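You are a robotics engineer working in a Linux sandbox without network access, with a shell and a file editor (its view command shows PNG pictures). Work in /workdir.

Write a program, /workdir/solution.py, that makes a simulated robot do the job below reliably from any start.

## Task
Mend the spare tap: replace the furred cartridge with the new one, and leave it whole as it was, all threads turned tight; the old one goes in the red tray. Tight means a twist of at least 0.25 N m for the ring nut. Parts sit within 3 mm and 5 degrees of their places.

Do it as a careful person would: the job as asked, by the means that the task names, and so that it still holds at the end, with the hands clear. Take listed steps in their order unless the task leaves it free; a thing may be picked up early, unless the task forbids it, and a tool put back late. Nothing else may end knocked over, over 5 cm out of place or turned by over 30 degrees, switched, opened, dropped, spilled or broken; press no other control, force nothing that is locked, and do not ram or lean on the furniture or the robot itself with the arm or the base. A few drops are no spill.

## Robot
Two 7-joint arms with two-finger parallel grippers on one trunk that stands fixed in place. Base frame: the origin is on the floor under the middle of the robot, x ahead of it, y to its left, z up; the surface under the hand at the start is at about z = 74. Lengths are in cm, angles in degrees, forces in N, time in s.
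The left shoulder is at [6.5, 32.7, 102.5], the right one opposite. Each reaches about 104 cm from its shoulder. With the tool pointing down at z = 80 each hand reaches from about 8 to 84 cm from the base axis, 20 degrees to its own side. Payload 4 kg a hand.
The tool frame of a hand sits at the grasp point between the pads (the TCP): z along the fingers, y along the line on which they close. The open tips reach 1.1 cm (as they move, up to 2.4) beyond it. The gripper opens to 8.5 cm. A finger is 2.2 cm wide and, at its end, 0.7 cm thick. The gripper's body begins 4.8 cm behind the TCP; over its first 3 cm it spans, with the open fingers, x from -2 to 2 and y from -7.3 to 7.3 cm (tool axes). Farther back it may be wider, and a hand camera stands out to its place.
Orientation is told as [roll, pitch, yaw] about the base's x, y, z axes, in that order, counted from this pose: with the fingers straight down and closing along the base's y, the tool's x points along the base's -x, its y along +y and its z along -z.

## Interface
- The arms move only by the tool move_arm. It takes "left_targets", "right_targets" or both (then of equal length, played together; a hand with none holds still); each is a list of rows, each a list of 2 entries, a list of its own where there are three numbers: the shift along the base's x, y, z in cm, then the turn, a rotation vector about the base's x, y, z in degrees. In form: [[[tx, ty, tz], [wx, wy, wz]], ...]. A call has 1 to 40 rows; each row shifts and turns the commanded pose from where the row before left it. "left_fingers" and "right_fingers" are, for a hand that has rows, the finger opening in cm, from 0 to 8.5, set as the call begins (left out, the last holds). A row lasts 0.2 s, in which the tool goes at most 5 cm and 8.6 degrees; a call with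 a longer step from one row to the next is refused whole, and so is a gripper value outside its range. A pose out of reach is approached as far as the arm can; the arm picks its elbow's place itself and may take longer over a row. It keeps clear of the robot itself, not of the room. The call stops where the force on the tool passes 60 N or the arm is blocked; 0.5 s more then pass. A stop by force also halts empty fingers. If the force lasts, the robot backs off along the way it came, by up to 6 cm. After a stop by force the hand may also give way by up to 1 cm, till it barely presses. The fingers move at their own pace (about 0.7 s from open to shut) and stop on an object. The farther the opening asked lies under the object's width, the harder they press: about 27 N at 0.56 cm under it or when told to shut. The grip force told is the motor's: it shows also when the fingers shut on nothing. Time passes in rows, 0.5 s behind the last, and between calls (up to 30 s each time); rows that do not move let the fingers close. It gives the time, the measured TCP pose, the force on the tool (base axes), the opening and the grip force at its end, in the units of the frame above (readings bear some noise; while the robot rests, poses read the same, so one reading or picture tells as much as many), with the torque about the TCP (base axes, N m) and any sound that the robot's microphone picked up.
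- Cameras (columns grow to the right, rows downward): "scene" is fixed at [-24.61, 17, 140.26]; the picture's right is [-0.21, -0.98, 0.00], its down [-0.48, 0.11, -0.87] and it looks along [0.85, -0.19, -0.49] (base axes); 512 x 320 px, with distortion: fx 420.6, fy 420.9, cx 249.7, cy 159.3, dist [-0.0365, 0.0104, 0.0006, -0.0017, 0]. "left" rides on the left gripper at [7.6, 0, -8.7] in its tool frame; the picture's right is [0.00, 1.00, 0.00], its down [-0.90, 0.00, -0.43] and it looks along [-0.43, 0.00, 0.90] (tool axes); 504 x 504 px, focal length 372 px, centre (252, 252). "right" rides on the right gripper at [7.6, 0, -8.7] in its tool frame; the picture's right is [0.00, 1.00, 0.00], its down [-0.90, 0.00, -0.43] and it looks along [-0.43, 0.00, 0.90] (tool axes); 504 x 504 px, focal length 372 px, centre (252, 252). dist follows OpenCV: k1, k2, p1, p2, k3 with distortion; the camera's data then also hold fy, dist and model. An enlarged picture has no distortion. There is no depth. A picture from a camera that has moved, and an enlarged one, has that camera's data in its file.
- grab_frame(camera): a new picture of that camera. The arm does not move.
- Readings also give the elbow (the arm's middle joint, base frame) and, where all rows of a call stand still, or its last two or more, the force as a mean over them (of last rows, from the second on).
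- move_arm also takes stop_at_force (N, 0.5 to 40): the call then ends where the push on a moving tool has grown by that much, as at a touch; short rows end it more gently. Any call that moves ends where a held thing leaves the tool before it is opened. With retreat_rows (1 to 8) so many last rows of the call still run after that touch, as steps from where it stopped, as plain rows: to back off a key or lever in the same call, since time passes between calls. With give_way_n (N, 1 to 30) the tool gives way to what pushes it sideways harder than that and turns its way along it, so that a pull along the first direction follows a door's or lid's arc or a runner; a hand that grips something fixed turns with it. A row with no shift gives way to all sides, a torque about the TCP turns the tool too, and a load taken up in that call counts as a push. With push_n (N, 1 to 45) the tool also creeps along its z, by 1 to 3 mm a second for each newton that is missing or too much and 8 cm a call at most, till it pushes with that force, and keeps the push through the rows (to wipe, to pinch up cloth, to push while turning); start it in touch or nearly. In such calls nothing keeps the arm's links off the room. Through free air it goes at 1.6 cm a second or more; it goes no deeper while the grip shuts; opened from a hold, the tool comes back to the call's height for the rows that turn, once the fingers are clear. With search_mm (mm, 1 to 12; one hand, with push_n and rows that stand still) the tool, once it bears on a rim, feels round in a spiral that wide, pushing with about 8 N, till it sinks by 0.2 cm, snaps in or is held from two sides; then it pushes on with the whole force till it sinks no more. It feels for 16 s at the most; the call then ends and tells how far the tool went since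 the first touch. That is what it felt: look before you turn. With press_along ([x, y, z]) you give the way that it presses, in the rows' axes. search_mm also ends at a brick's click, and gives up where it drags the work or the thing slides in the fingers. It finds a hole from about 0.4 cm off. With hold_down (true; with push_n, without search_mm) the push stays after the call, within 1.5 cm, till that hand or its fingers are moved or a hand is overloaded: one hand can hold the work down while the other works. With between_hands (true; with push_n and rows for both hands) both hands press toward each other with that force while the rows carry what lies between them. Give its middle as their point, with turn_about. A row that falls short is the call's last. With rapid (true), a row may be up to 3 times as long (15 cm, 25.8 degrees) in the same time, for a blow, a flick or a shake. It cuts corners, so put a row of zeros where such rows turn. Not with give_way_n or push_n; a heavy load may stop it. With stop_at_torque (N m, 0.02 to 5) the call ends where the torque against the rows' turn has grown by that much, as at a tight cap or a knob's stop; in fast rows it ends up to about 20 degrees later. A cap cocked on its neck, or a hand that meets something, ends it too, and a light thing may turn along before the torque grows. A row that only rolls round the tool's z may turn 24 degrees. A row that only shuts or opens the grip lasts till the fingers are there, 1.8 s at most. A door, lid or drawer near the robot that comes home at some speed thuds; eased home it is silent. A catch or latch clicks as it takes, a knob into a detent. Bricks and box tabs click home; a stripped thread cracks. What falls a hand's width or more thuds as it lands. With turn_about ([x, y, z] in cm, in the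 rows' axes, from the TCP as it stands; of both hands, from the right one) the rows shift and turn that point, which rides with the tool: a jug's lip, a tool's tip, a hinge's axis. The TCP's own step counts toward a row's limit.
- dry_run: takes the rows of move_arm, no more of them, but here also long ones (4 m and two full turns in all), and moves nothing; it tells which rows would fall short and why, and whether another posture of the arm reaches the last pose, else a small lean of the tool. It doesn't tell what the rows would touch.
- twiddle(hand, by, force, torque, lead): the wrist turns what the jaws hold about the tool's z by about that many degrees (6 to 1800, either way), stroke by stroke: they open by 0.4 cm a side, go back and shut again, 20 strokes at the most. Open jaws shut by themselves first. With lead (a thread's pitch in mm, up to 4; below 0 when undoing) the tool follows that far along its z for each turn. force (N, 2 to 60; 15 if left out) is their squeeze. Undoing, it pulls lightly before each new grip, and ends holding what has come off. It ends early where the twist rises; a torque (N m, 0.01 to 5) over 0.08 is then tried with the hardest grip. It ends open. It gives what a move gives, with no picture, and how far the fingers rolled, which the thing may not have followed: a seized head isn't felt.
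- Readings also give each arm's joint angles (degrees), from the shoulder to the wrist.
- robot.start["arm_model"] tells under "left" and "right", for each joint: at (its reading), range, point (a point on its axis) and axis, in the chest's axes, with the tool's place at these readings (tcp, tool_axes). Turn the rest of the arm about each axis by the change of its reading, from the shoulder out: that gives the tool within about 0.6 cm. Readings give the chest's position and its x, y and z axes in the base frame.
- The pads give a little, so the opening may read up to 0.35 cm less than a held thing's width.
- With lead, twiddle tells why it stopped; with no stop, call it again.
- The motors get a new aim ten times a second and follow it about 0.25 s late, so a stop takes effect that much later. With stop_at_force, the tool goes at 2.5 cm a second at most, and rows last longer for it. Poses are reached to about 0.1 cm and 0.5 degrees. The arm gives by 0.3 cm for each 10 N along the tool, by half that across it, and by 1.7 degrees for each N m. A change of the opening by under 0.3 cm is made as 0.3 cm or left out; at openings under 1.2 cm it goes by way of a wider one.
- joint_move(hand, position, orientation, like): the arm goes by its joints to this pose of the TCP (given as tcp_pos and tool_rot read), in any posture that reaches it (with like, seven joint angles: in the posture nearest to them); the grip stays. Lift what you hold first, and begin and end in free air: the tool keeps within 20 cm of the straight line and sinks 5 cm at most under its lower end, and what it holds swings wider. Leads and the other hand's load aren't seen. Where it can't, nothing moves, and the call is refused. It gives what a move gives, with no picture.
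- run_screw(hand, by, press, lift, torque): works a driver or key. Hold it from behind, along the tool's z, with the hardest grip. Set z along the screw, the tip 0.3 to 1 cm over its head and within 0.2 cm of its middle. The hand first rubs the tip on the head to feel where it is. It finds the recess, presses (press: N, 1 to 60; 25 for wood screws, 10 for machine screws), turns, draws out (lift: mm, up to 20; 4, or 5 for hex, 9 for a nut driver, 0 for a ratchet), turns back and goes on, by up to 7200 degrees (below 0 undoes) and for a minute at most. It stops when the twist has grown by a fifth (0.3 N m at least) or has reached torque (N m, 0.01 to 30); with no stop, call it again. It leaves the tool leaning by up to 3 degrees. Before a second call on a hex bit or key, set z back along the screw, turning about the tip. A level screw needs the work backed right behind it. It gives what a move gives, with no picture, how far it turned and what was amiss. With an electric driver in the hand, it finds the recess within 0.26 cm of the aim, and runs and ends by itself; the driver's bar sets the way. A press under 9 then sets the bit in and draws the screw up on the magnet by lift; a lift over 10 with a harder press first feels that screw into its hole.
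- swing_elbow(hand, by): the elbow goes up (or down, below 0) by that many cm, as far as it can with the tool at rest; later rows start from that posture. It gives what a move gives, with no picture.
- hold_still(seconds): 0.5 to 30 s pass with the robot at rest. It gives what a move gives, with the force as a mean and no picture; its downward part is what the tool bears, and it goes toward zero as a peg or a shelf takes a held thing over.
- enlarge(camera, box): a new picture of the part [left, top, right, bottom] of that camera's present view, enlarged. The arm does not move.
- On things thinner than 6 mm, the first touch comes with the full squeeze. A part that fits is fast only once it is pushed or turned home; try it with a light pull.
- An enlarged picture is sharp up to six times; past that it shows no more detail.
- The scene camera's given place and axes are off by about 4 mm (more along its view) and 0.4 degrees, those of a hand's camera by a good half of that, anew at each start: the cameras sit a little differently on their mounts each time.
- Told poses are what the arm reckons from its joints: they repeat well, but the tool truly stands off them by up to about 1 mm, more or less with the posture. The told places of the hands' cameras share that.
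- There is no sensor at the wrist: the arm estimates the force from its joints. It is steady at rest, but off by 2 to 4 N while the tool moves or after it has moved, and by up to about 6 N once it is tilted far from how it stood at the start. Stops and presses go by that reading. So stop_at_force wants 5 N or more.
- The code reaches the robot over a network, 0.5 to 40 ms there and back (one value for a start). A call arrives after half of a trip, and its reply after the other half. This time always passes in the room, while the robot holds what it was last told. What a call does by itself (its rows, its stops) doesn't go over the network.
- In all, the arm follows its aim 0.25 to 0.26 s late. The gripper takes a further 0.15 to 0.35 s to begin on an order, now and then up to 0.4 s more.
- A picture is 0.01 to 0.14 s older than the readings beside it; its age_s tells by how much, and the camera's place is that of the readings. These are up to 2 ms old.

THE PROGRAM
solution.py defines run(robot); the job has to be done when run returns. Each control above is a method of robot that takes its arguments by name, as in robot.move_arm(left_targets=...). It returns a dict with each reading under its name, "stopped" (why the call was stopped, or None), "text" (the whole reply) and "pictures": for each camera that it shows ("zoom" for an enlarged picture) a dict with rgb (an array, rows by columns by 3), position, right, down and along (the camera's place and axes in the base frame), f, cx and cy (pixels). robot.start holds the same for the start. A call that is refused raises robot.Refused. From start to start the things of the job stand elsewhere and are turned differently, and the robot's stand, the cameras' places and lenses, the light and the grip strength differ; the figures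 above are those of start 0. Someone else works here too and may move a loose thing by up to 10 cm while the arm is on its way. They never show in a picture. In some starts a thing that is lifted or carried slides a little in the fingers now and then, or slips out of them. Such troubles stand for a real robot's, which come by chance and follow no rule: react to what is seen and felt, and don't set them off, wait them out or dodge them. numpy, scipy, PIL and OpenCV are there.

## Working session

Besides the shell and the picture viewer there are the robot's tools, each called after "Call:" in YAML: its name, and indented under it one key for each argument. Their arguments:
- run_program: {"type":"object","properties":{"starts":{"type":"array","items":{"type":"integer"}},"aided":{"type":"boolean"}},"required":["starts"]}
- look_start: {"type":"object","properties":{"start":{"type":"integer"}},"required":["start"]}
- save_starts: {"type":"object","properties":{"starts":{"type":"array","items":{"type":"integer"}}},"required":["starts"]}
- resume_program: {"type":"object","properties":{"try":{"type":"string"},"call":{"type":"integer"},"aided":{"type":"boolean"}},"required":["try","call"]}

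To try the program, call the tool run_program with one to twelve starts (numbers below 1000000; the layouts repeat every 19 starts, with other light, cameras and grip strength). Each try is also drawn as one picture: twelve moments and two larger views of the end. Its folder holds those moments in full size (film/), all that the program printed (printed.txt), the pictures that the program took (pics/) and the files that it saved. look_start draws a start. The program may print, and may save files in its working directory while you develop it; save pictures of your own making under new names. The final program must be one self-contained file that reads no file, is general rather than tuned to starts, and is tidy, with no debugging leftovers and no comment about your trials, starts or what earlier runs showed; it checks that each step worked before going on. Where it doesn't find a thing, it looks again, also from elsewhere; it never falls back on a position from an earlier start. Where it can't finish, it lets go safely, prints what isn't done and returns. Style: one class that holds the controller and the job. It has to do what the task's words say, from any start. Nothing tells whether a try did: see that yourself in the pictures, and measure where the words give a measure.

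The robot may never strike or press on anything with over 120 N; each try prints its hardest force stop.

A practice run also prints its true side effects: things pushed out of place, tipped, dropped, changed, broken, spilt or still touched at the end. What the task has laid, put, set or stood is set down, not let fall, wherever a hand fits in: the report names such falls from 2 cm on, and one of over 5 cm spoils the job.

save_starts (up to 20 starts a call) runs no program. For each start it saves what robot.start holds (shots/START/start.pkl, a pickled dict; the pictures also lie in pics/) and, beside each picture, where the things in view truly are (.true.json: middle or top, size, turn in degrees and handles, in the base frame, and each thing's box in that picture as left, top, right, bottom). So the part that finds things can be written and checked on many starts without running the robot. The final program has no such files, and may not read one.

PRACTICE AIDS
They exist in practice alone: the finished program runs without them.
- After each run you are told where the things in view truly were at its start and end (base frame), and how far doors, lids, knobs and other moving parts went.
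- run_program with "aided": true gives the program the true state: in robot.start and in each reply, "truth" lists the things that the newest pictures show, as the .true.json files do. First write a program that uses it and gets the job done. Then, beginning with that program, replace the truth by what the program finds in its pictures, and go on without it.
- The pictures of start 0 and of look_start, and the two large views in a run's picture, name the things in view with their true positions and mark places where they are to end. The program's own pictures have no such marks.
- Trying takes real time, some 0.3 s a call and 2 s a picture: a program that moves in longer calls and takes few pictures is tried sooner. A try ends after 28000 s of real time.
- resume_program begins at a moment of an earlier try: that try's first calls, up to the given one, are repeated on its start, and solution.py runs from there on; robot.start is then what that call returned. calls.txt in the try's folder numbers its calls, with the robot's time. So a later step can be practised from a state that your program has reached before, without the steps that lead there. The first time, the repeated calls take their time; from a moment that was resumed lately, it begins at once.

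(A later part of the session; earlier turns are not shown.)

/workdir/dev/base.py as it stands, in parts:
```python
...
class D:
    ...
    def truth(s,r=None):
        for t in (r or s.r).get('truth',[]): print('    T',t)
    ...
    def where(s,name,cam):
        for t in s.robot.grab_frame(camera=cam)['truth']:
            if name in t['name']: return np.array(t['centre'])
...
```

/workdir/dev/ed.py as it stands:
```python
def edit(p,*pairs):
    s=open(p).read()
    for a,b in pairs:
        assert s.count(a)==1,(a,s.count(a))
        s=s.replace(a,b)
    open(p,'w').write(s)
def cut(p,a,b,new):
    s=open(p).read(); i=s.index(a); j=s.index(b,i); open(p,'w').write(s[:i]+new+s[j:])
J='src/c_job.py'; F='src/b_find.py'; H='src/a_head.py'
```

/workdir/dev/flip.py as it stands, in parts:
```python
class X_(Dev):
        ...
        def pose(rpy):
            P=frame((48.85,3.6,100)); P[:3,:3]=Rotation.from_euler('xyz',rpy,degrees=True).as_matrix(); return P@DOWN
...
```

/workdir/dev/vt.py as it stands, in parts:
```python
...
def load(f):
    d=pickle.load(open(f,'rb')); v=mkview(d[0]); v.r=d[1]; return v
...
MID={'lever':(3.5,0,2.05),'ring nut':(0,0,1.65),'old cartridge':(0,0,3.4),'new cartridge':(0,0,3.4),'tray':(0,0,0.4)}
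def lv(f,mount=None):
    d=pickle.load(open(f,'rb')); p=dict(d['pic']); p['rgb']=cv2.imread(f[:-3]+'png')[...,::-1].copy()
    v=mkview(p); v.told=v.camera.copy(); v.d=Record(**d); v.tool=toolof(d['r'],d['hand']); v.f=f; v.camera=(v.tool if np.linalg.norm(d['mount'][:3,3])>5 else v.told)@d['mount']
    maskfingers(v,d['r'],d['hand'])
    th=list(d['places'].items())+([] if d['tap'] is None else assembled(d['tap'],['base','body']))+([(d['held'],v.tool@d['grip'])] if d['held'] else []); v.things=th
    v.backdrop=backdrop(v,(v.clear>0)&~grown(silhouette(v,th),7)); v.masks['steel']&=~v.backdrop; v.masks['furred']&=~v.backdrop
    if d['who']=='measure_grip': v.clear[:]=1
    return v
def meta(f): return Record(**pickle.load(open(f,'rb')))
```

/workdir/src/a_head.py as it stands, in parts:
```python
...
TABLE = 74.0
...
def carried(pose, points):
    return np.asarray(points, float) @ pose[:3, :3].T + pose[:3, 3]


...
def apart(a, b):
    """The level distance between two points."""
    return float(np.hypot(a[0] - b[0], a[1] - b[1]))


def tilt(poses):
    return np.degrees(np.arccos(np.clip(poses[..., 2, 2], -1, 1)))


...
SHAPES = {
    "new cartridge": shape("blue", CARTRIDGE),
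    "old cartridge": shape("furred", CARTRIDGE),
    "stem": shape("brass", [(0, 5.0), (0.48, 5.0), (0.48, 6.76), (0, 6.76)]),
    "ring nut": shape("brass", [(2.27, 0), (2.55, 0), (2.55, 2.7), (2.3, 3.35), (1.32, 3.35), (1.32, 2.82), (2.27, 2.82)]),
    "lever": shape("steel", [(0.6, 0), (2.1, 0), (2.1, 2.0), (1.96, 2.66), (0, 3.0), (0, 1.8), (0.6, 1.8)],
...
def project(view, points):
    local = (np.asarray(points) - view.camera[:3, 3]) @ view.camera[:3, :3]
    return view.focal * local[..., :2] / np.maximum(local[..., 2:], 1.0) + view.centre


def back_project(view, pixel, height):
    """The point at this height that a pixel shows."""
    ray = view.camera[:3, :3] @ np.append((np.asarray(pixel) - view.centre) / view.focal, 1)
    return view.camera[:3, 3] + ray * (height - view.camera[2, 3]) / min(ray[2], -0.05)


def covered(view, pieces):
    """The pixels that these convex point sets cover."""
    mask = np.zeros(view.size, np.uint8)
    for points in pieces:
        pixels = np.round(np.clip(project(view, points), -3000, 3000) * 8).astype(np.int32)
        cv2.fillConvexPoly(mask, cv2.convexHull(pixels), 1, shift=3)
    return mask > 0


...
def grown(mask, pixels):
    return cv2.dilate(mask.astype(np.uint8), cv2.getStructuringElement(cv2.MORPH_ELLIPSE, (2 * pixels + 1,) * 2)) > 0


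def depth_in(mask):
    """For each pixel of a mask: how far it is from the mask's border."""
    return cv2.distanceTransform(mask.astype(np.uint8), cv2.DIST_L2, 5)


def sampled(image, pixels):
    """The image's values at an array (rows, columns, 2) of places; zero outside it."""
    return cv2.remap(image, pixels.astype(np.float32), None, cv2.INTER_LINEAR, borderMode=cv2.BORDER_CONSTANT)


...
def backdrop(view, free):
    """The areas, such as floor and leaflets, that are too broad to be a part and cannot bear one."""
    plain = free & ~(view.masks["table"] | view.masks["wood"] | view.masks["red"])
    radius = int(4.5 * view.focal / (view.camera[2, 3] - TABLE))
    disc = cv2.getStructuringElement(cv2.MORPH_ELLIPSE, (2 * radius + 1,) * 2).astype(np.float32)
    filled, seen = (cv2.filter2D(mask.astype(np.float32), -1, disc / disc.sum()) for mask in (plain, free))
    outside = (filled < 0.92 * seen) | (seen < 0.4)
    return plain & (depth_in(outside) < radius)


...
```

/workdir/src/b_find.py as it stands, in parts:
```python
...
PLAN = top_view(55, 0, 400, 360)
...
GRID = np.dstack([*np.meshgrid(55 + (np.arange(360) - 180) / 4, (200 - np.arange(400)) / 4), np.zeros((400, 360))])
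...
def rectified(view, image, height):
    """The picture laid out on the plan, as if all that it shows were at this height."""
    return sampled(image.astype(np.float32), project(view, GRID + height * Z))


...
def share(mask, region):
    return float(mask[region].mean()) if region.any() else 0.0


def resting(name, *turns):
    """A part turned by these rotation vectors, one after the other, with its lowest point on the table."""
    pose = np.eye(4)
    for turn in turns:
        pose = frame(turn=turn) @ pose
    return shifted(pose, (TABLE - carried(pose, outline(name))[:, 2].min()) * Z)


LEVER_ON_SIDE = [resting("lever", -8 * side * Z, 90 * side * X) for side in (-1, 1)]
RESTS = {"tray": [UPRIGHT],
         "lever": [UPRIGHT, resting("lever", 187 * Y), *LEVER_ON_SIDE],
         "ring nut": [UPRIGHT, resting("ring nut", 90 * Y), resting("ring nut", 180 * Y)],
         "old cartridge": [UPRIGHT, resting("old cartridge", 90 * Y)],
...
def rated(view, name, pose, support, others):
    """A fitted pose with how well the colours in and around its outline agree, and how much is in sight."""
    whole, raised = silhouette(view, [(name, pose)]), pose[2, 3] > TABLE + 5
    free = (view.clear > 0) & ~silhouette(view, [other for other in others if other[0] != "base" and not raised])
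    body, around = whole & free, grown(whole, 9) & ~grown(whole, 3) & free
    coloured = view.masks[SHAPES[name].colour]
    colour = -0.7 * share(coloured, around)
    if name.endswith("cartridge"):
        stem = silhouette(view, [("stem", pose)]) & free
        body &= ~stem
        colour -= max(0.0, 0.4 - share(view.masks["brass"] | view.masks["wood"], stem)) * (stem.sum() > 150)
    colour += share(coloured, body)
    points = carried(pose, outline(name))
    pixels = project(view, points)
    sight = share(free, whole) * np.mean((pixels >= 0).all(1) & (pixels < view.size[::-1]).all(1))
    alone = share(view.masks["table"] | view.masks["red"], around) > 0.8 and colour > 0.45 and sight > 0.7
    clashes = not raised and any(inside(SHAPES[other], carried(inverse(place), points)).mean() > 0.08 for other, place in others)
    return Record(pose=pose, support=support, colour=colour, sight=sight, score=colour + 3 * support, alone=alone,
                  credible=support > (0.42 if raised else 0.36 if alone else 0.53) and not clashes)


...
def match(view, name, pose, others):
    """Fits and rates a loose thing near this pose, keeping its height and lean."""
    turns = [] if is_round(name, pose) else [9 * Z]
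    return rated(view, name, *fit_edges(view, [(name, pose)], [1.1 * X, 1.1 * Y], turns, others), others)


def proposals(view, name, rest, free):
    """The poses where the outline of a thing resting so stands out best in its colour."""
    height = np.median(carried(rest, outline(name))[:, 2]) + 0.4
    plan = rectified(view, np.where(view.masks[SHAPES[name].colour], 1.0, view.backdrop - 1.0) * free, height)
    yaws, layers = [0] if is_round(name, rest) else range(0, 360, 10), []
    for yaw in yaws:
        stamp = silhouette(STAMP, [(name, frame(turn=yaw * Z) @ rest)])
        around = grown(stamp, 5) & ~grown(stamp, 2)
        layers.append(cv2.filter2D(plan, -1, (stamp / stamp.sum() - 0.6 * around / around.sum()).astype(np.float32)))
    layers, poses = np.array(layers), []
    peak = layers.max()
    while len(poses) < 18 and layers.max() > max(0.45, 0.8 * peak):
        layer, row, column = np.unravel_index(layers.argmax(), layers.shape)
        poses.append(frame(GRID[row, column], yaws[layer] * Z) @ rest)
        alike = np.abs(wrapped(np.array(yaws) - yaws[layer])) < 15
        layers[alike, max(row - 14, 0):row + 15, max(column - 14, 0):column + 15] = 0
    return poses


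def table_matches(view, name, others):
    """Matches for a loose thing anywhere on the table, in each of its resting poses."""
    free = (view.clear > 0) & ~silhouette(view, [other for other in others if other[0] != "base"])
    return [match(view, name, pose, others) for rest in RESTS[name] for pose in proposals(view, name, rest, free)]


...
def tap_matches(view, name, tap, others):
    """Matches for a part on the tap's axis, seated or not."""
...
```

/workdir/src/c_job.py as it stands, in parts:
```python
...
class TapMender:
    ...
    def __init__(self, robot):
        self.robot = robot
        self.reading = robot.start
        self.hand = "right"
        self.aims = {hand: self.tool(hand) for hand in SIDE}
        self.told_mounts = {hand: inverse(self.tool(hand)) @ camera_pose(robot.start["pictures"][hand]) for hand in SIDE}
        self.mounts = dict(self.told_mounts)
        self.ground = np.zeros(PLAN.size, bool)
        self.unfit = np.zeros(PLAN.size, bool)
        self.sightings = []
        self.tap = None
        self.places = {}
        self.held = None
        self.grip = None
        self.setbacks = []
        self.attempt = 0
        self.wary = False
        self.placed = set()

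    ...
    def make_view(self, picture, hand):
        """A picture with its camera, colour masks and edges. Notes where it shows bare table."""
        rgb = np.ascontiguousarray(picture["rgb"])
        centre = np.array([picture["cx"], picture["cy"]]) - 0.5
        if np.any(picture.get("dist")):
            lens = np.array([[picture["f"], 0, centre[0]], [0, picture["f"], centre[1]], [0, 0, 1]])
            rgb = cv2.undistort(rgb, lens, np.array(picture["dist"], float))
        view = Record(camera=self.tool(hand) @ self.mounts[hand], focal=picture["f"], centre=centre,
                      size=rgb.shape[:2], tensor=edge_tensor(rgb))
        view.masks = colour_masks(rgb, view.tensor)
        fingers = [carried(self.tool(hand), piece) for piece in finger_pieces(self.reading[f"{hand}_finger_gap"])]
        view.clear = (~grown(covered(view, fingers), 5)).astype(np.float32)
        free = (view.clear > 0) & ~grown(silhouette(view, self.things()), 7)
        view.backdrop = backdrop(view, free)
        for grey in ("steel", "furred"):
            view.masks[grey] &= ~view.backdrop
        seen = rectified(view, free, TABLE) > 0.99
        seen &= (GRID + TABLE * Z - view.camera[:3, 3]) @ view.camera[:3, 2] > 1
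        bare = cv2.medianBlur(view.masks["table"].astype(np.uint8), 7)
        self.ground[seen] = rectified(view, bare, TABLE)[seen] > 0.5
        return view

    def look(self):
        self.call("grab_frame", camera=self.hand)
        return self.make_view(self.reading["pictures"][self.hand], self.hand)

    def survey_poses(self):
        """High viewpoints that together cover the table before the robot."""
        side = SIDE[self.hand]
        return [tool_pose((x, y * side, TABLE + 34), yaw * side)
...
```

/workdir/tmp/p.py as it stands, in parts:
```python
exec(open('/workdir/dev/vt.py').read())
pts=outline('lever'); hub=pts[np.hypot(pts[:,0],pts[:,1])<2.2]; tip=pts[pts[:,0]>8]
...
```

View /workdir/tmp/a.png

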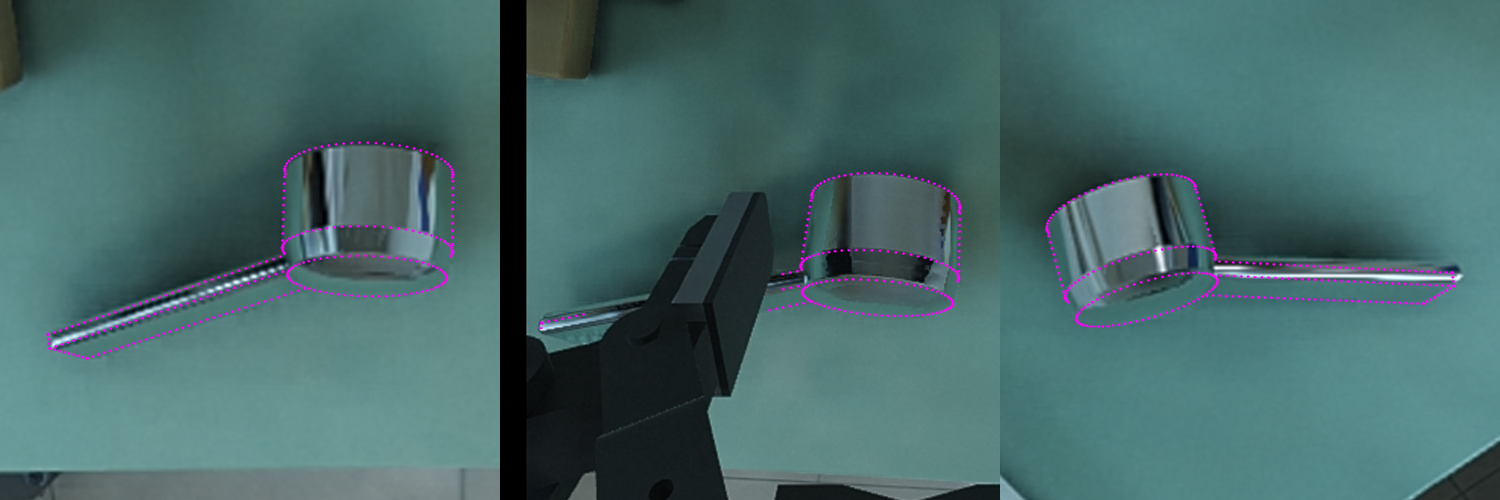

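```bash
cd /workdir && cat > tmp/e.py <<'E'
exec(open('dev/ed.py').read())
cut(H,'def back_project(','def covered(','''def back_project(view, height):
    """For each pixel: the point at this height that it shows."""
    pixels = np.dstack(np.meshgrid(np.arange(view.size[1]), np.arange(view.size[0])))
    rays = np.dstack([(pixels - view.centre) / view.focal, np.ones(view.size)]) @ view.camera[:3, :3].T
    return view.camera[:3, 3] + rays * (height - view.camera[2, 3]) / np.minimum(rays[..., 2:], -0.05)


''')
edit(H,('''    return plain & (depth_in(outside) < radius)''','''    return plain & (depth_in(outside) < radius) & ~view.once_bare'''))
edit(F,
('''LEVER_ON_SIDE = [resting("lever", -8 * side * Z, 90 * side * X) for side in (-1, 1)]
''',''),
('''resting("lever", 187 * Y), *LEVER_ON_SIDE],''','''resting("lever", 187 * Y),
                   *[resting("lever", -spin * side * Z, lean * side * X) for spin, lean in ((8, 90), (25, 56)) for side in (-1, 1)]],'''),
('''    plan = rectified(view, np.where(view.masks[SHAPES[name].colour], 1.0, view.backdrop - 1.0) * free, height)
''','''    mirroring = (name == "lever") & view.once_bare & grown(view.tensor[..., 0] + view.tensor[..., 2] > 0.05 ** 2, 3)
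    plan = rectified(view, np.select([view.masks[SHAPES[name].colour], mirroring, ~view.backdrop], [1.0, 0.4, -1.0]) * free, height)
'''),
('''    layers, poses = np.array(layers), []''','''    layers, poses = np.array(layers) * view.extent, []'''),
('max(0.45, 0.8 * peak)','max(0.4, 0.8 * peak)'),
('''    colour += share(coloured, body)
''','''    colour += share(coloured, body) - (name == "lever") * share(view.masks["brass"], body)
'''),
('''    return Record(pose=pose, support=support,''','''    return Record(fresh=share(view.once_bare, body), bare=share(view.masks["table"] | view.masks["red"], around), back=share(view.backdrop, around), clashes=clashes, pose=pose, support=support,'''),
)
cut(J,'        view.backdrop = backdrop(view, free)\n','    def look(self):','''        seen = rectified(view, free, TABLE) > 0.99
        seen &= (GRID + TABLE * Z - view.camera[:3, 3]) @ view.camera[:3, 2] > 1
        bare = cv2.medianBlur(view.masks["table"].astype(np.uint8), 7)
        self.ground[seen] = rectified(view, bare, TABLE)[seen] > 0.5
        self.once_bare |= self.ground
        view.extent = depth_in(depth_in(~self.once_bare) < 30) > 25
        view.once_bare = sampled(depth_in(self.once_bare), project(PLAN, back_project(view, TABLE))) > 2
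        view.backdrop = backdrop(view, free)
        for grey in ("steel", "furred"):
            view.masks[grey] &= ~view.backdrop
        return view

''')
edit(J,('''        self.unfit = np''','''        self.once_bare = np.zeros(PLAN.size, bool)
        self.unfit = np'''))
edit('dev/vt.py',("""    v.backdrop=backdrop(v,(v.clear>0)&~grown""","""    ob=np.zeros(PLAN.size,bool)
    for g in sorted(glob.glob(f[:f.rindex('/')]+'/v*.pkl'),key=lambda g:int(g[g.rindex('v')+1:-4])):
        ob|=np.unpackbits(pickle.load(open(g,'rb'))['ground']).reshape(PLAN.size)>0
        if g==f: break
    once(v,ob)
    v.backdrop=backdrop(v,(v.clear>0)&~grown"""),
("def lv(f","""def once(v,ob):
    v.extent=depth_in(depth_in(~ob)<30)>25; v.once_bare=sampled(depth_in(ob),project(PLAN,back_project(v,TABLE)))>2
def lv(f"""))
E
python3 tmp/e.py; cat > tmp/t11.py <<'E'
exec(open('/workdir/dev/vt.py').read())
import re,time,os
cv2.setNumThreads(1)
L=[]
for run in sorted(glob.glob('/workdir/runs/0[23]*_start*')):
    if not os.path.exists(run+'/log.txt') or run.split('/')[-1]<'027': continue
    seen={}
    for l in open(run+'/log.txt'):
        m=re.match(r'  # find lever (None )?v(\d+)',l)
        if not m: continue
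        f=f'{run}/v{int(m[2]):02d}.pkl'; d=meta(f)
        if d.who!='locate' or 'tap lever' not in d.truth: continue
        t=d.truth['tap lever']; key=tuple(np.round(t['centre']))
        odd=t.get('tilt',0)>8 or m[1]
        if odd and seen.get(key,0)<(3 if m[1] or seen.get((key,'n')) else 1):
            seen[key]=seen.get(key,0)+1; seen[key,'n']=bool(m[1]); L.append(f)
L+=[f'/workdir/runs/036_start62/v{i:02d}.pkl' for i in (8,9,10)]+[f'/workdir/runs/036_start60/v{i:02d}.pkl' for i in (78,29)]
L=sorted(set(L)); print(len(L)); k=int(sys.argv[1]); out=[]
for f in L[k::2]:
    v=lv(f); others=[t for t in v.things if t[0] not in('lever','tray')]; t0=time.time()
    ms=table_matches(v,'lever',others)+tap_matches(v,'lever',v.d.tap,others)
    t=v.d.truth['tap lever']; uv=project(v,np.array(t['centre'],float)); vis=sampled(v.clear,uv[None,None])[0,0]>0.5 and t['centre'][2]>70
    out.append((f,t,vis,ms,time.time()-t0))
pickle.dump(out,open(f'/workdir/tmp/cand{k}.pkl','wb'))
E
export OMP_NUM_THREADS=1 OPENBLAS_NUM_THREADS=1; python3 tmp/t11.py 0 & python3 tmp/t11.py 1; wait
```

```text
58
58
```

```bash
cd /workdir && cat > tmp/t12.py <<'E'
exec(open('/workdir/dev/vt.py').read())
out=sorted(sum((pickle.load(open(f'/workdir/tmp/cand{k}.pkl','rb')) for k in (0,1)),[]),key=lambda o:o[0])
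def s(m): return '-' if m is None else 't%3.0f c%5.2f s%.2f v%.2f f%.2f b%.2f+%.2f%s%s'%(tilt(m.pose),m.colour,m.support,m.sight,m.fresh,m.bare,m.back,'R'*int(m.pose[2,3]>79),'X'*int(m.clashes))
for f,t,vis,ms,dt in out:
    d=lambda m:apart(carried(m.pose,MID['lever']),t['centre'])
    ms=[m for m in ms if m.sight>0.35]
    good=max([m for m in ms if d(m)<2],key=lambda m:m.score,default=None); bad=max([m for m in ms if d(m)>=3],key=lambda m:m.score,default=None)
    print(f[14:-4].replace('_start',' '),'V' if vis else '.','%3d'%t.get('tilt',0),'|',s(good),'|',s(bad),'%.0fs'%dt)
E
python3 tmp/t12.py
```

```text
027 4/v71 V  90 | t 90 c 0.58 s0.47 v1.00 f1.00 b1.00+0.00 | t 90 c 0.60 s0.35 v0.98 f0.57 b0.68+0.00 2s
027 4/v79 V  90 | t 90 c 0.56 s0.44 v1.00 f1.00 b1.00+0.00 | - 3s
027 9/v47 V 180 | t173 c 0.29 s0.30 v1.00 f0.45 b0.39+0.52 | t173 c 0.36 s0.45 v0.80 f0.58 b0.59+0.41 5s
027 9/v48 V 180 | t  0 c 0.27 s0.32 v1.00 f0.45 b0.37+0.54 | t 56 c 0.30 s0.46 v0.86 f1.00 b0.00+0.00 9s
027 9/v49 V 180 | t 90 c 0.57 s0.31 v0.98 f0.75 b0.43+0.48 | t 90 c 0.57 s0.50 v0.60 f0.00 b0.00+0.00 7s
030 51/v12 V 173 | t173 c 0.85 s0.64 v1.00 f0.77 b0.99+0.00 | t 56 c 0.67 s0.28 v1.00 f0.47 b0.62+0.00 3s
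032 49/v07 V 173 | t173 c 0.75 s0.62 v0.53 f1.00 b0.98+0.02 | t 90 c 0.72 s0.38 v0.67 f0.00 b0.34+0.27 9s
035 51/v07 V 173 | t173 c 0.94 s0.70 v0.98 f1.00 b1.00+0.00 | t173 c 0.59 s0.24 v1.00 f0.53 b0.67+0.00 6s
035 51/v33 V  90 | t 90 c 0.54 s0.49 v1.00 f1.00 b1.00+0.00 | - 2s
035 51/v36 V 173 | t173 c 0.92 s0.66 v1.00 f1.00 b0.93+0.07 | t 90 c 0.47 s0.22 v1.00 f1.00 b0.74+0.06 3s
035 51/v42 V  90 | t 90 c 0.62 s0.48 v1.00 f1.00 b1.00+0.00 | t  0 c 0.47 s0.32 v0.86 f0.23 b0.58+0.00 6s
035 55/v32 V 173 | t173 c 0.35 s0.65 v1.00 f0.69 b0.68+0.30 | t173 c 0.52 s0.34 v0.60 f0.19 b0.51+0.46 4s
035 55/v33 V 173 | t173 c 0.56 s0.59 v1.00 f0.77 b0.69+0.28 | t 90 c 0.50 s0.27 v1.00 f0.96 b0.48+0.42 7s
035 55/v34 V 173 | t173 c 0.54 s0.59 v1.00 f0.76 b0.64+0.29 | t 90 c 0.63 s0.36 v0.47 f0.34 b0.96+0.00 6s
035 55/v44 . 173 | t173 c 0.62 s0.61 v0.85 f1.00 b0.86+0.00 | t  0 c 0.53 s0.32 v1.00 f0.80 b0.63+0.00 7s
035 55/v60 V  90 | t 90 c 0.62 s0.49 v1.00 f1.00 b1.00+0.00 | t  0 c 0.48 s0.37 v1.00 f0.24 b0.43+0.11 4s
035 55/v63 V  90 | t 90 c 0.45 s0.48 v1.00 f1.00 b1.00+0.00 | t 56 c 0.50 s0.23 v0.93 f0.86 b0.37+0.20 3s
035 55/v68 V  90 | t 90 c 0.53 s0.49 v1.00 f1.00 b1.00+0.00 | t 90 c 0.63 s0.25 v1.00 f0.72 b0.77+0.00 8s
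035 58/v07 .  90 | - | t 90 c 0.47 s0.36 v0.74 f0.35 b0.63+0.00X 4s
035 58/v08 .  90 | - | t 56 c 0.53 s0.31 v0.88 f0.89 b0.28+0.50 7s
035 58/v09 V  90 | t 90 c 0.61 s0.63 v1.00 f0.83 b0.52+0.37 | t 56 c 0.40 s0.47 v1.00 f0.65 b0.53+0.27 8s
035 58/v35 V  90 | t 90 c 0.54 s0.50 v1.00 f1.00 b1.00+0.00 | - 2s
035 62/v07 V 168 | t173 c 0.85 s0.63 v0.99 f1.00 b0.92+0.00 | t 90 c 0.68 s0.25 v0.39 f0.10 b0.71+0.00 8s
036 45/v07 V 173 | t173 c 0.84 s0.65 v1.00 f1.00 b1.00+0.00 | t 56 c 0.49 s0.30 v1.00 f0.78 b0.66+0.00 5s
036 45/v12 V 173 | t173 c 0.84 s0.63 v1.00 f1.00 b1.00+0.00 | t 90 c 0.41 s0.13 v1.00 f0.97 b0.85+0.00 5s
036 45/v20 V  90 | t 90 c 0.32 s0.35 v1.00 f1.00 b0.99+0.00 | t173 c 0.16 s0.40 v1.00 f0.30 b0.34+0.00 5s
036 47/v07 .   0 | - | t 90 c 0.45 s0.30 v1.00 f0.03 b0.18+0.55 6s
036 47/v10 .   0 | - | t 90 c 0.53 s0.44 v1.00 f0.25 b0.45+0.11 3s
036 47/v11 .   0 | - | t 90 c 0.28 s0.37 v0.98 f0.47 b0.74+0.00 5s
036 55/v07 V 173 | t173 c 0.81 s0.64 v1.00 f0.91 b0.67+0.28 | t 56 c 0.44 s0.29 v0.94 f0.15 b0.00+0.47 7s
036 55/v08 V 173 | t173 c 0.91 s0.65 v1.00 f0.94 b0.63+0.35 | t 90 c 0.41 s0.31 v1.00 f0.68 b0.47+0.46 7s
036 55/v14 V 173 | t173 c 0.86 s0.65 v1.00 f1.00 b1.00+0.00 | t 90 c 0.46 s0.18 v1.00 f0.98 b0.76+0.00 5s
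036 55/v19 V  90 | t 90 c 0.57 s0.54 v1.00 f1.00 b1.00+0.00 | t 90 c 0.34 s0.44 v0.94 f0.66 b0.52+0.10 4s
036 56/v07 . 173 | - | t 56 c 0.62 s0.29 v0.78 f0.76 b0.41+0.48 2s
036 56/v08 . 173 | - | t 56 c 0.64 s0.34 v1.00 f0.76 b0.24+0.59 6s
036 56/v09 . 173 | - | t 56 c 0.39 s0.45 v1.00 f0.51 b0.80+0.00 6s
036 59/v07 .   0 | - | t 90 c 0.66 s0.26 v1.00 f0.73 b0.77+0.00 6s
036 59/v08 .   0 | - | t 90 c 0.42 s0.28 v1.00 f0.46 b0.77+0.00X 7s
036 59/v09 .   0 | - | t 90 c 0.89 s0.41 v0.56 f0.07 b0.87+0.00 7s
036 60/v07 V  90 | t 90 c 0.51 s0.44 v1.00 f0.95 b0.87+0.13 | t 56 c 0.57 s0.26 v1.00 f0.67 b0.37+0.59 5s
036 60/v100 .  90 | - | t 90 c 0.46 s0.34 v0.91 f1.00 b0.21+0.01 6s
036 60/v15 V  90 | t 90 c 0.53 s0.46 v1.00 f1.00 b0.98+0.00 | t 90 c 0.29 s0.41 v1.00 f0.82 b0.86+0.00 2s
036 60/v20 V  90 | t 90 c 0.65 s0.59 v1.00 f1.00 b0.98+0.00 | t  0 c 0.56 s0.40 v0.77 f0.22 b0.63+0.00 6s
036 60/v25 V  56 | t 56 c 0.53 s0.47 v1.00 f1.00 b1.00+0.00 | t 90 c 0.47 s0.24 v1.00 f1.00 b0.97+0.00 4s
036 60/v29 V  56 | t 56 c 0.50 s0.50 v1.00 f1.00 b1.00+0.00 | t 90 c 0.51 s0.16 v1.00 f0.96 b0.40+0.12 3s
036 60/v30 .  56 | - | t  0 c 0.71 s0.22 v1.00 f0.03 b0.16+0.71 2s
036 60/v31 V  56 | t 56 c 0.49 s0.37 v1.00 f1.00 b1.00+0.00 | t  0 c 0.45 s0.33 v0.82 f0.35 b0.71+0.00 7s
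036 60/v36 V 173 | t173 c 0.76 s0.58 v1.00 f1.00 b0.89+0.00 | t 90 c 0.83 s0.33 v0.50 f0.12 b0.72+0.25 3s
036 60/v42 V  90 | t 90 c 0.54 s0.46 v1.00 f1.00 b1.00+0.00 | t 56 c 0.48 s0.24 v1.00 f1.00 b0.51+0.00 2s
036 60/v47 V  56 | t 56 c 0.56 s0.43 v1.00 f1.00 b1.00+0.00 | t 56 c 0.54 s0.34 v1.00 f0.73 b0.37+0.04 3s
036 60/v52 V 173 | t173 c 0.84 s0.71 v1.00 f1.00 b0.99+0.00 | t 90 c 0.27 s0.33 v1.00 f1.00 b0.49+0.00 3s
036 60/v58 V  90 | t 90 c 0.55 s0.50 v1.00 f1.00 b1.00+0.00 | t  0 c 0.41 s0.38 v0.79 f0.21 b0.46+0.02 6s
036 60/v77 .  90 | - | t 56 c 0.67 s0.44 v0.44 f1.00 b0.56+0.00 8s
036 60/v78 .  90 | - | t 56 c 0.75 s0.30 v0.96 f0.74 b0.52+0.06 10s
036 62/v07 V  90 | t 90 c 0.34 s0.42 v0.98 f0.87 b0.91+0.09 | t 90 c 0.34 s0.36 v0.75 f0.76 b0.37+0.45 6s
036 62/v08 V  90 | t  0 c 0.39 s0.39 v1.00 f0.95 b0.82+0.17 | t  0 c-0.05 s0.59 v0.98 f0.28 b0.43+0.00R 2s
036 62/v09 V  90 | t 90 c 0.28 s0.42 v1.00 f0.84 b0.80+0.20 | t 90 c 0.51 s0.21 v0.73 f0.72 b0.56+0.43 7s
036 62/v10 V  90 | t 56 c 0.24 s0.38 v1.00 f0.84 b0.78+0.22 | t 56 c 0.71 s0.35 v0.59 f0.05 b0.68+0.00 8s
```

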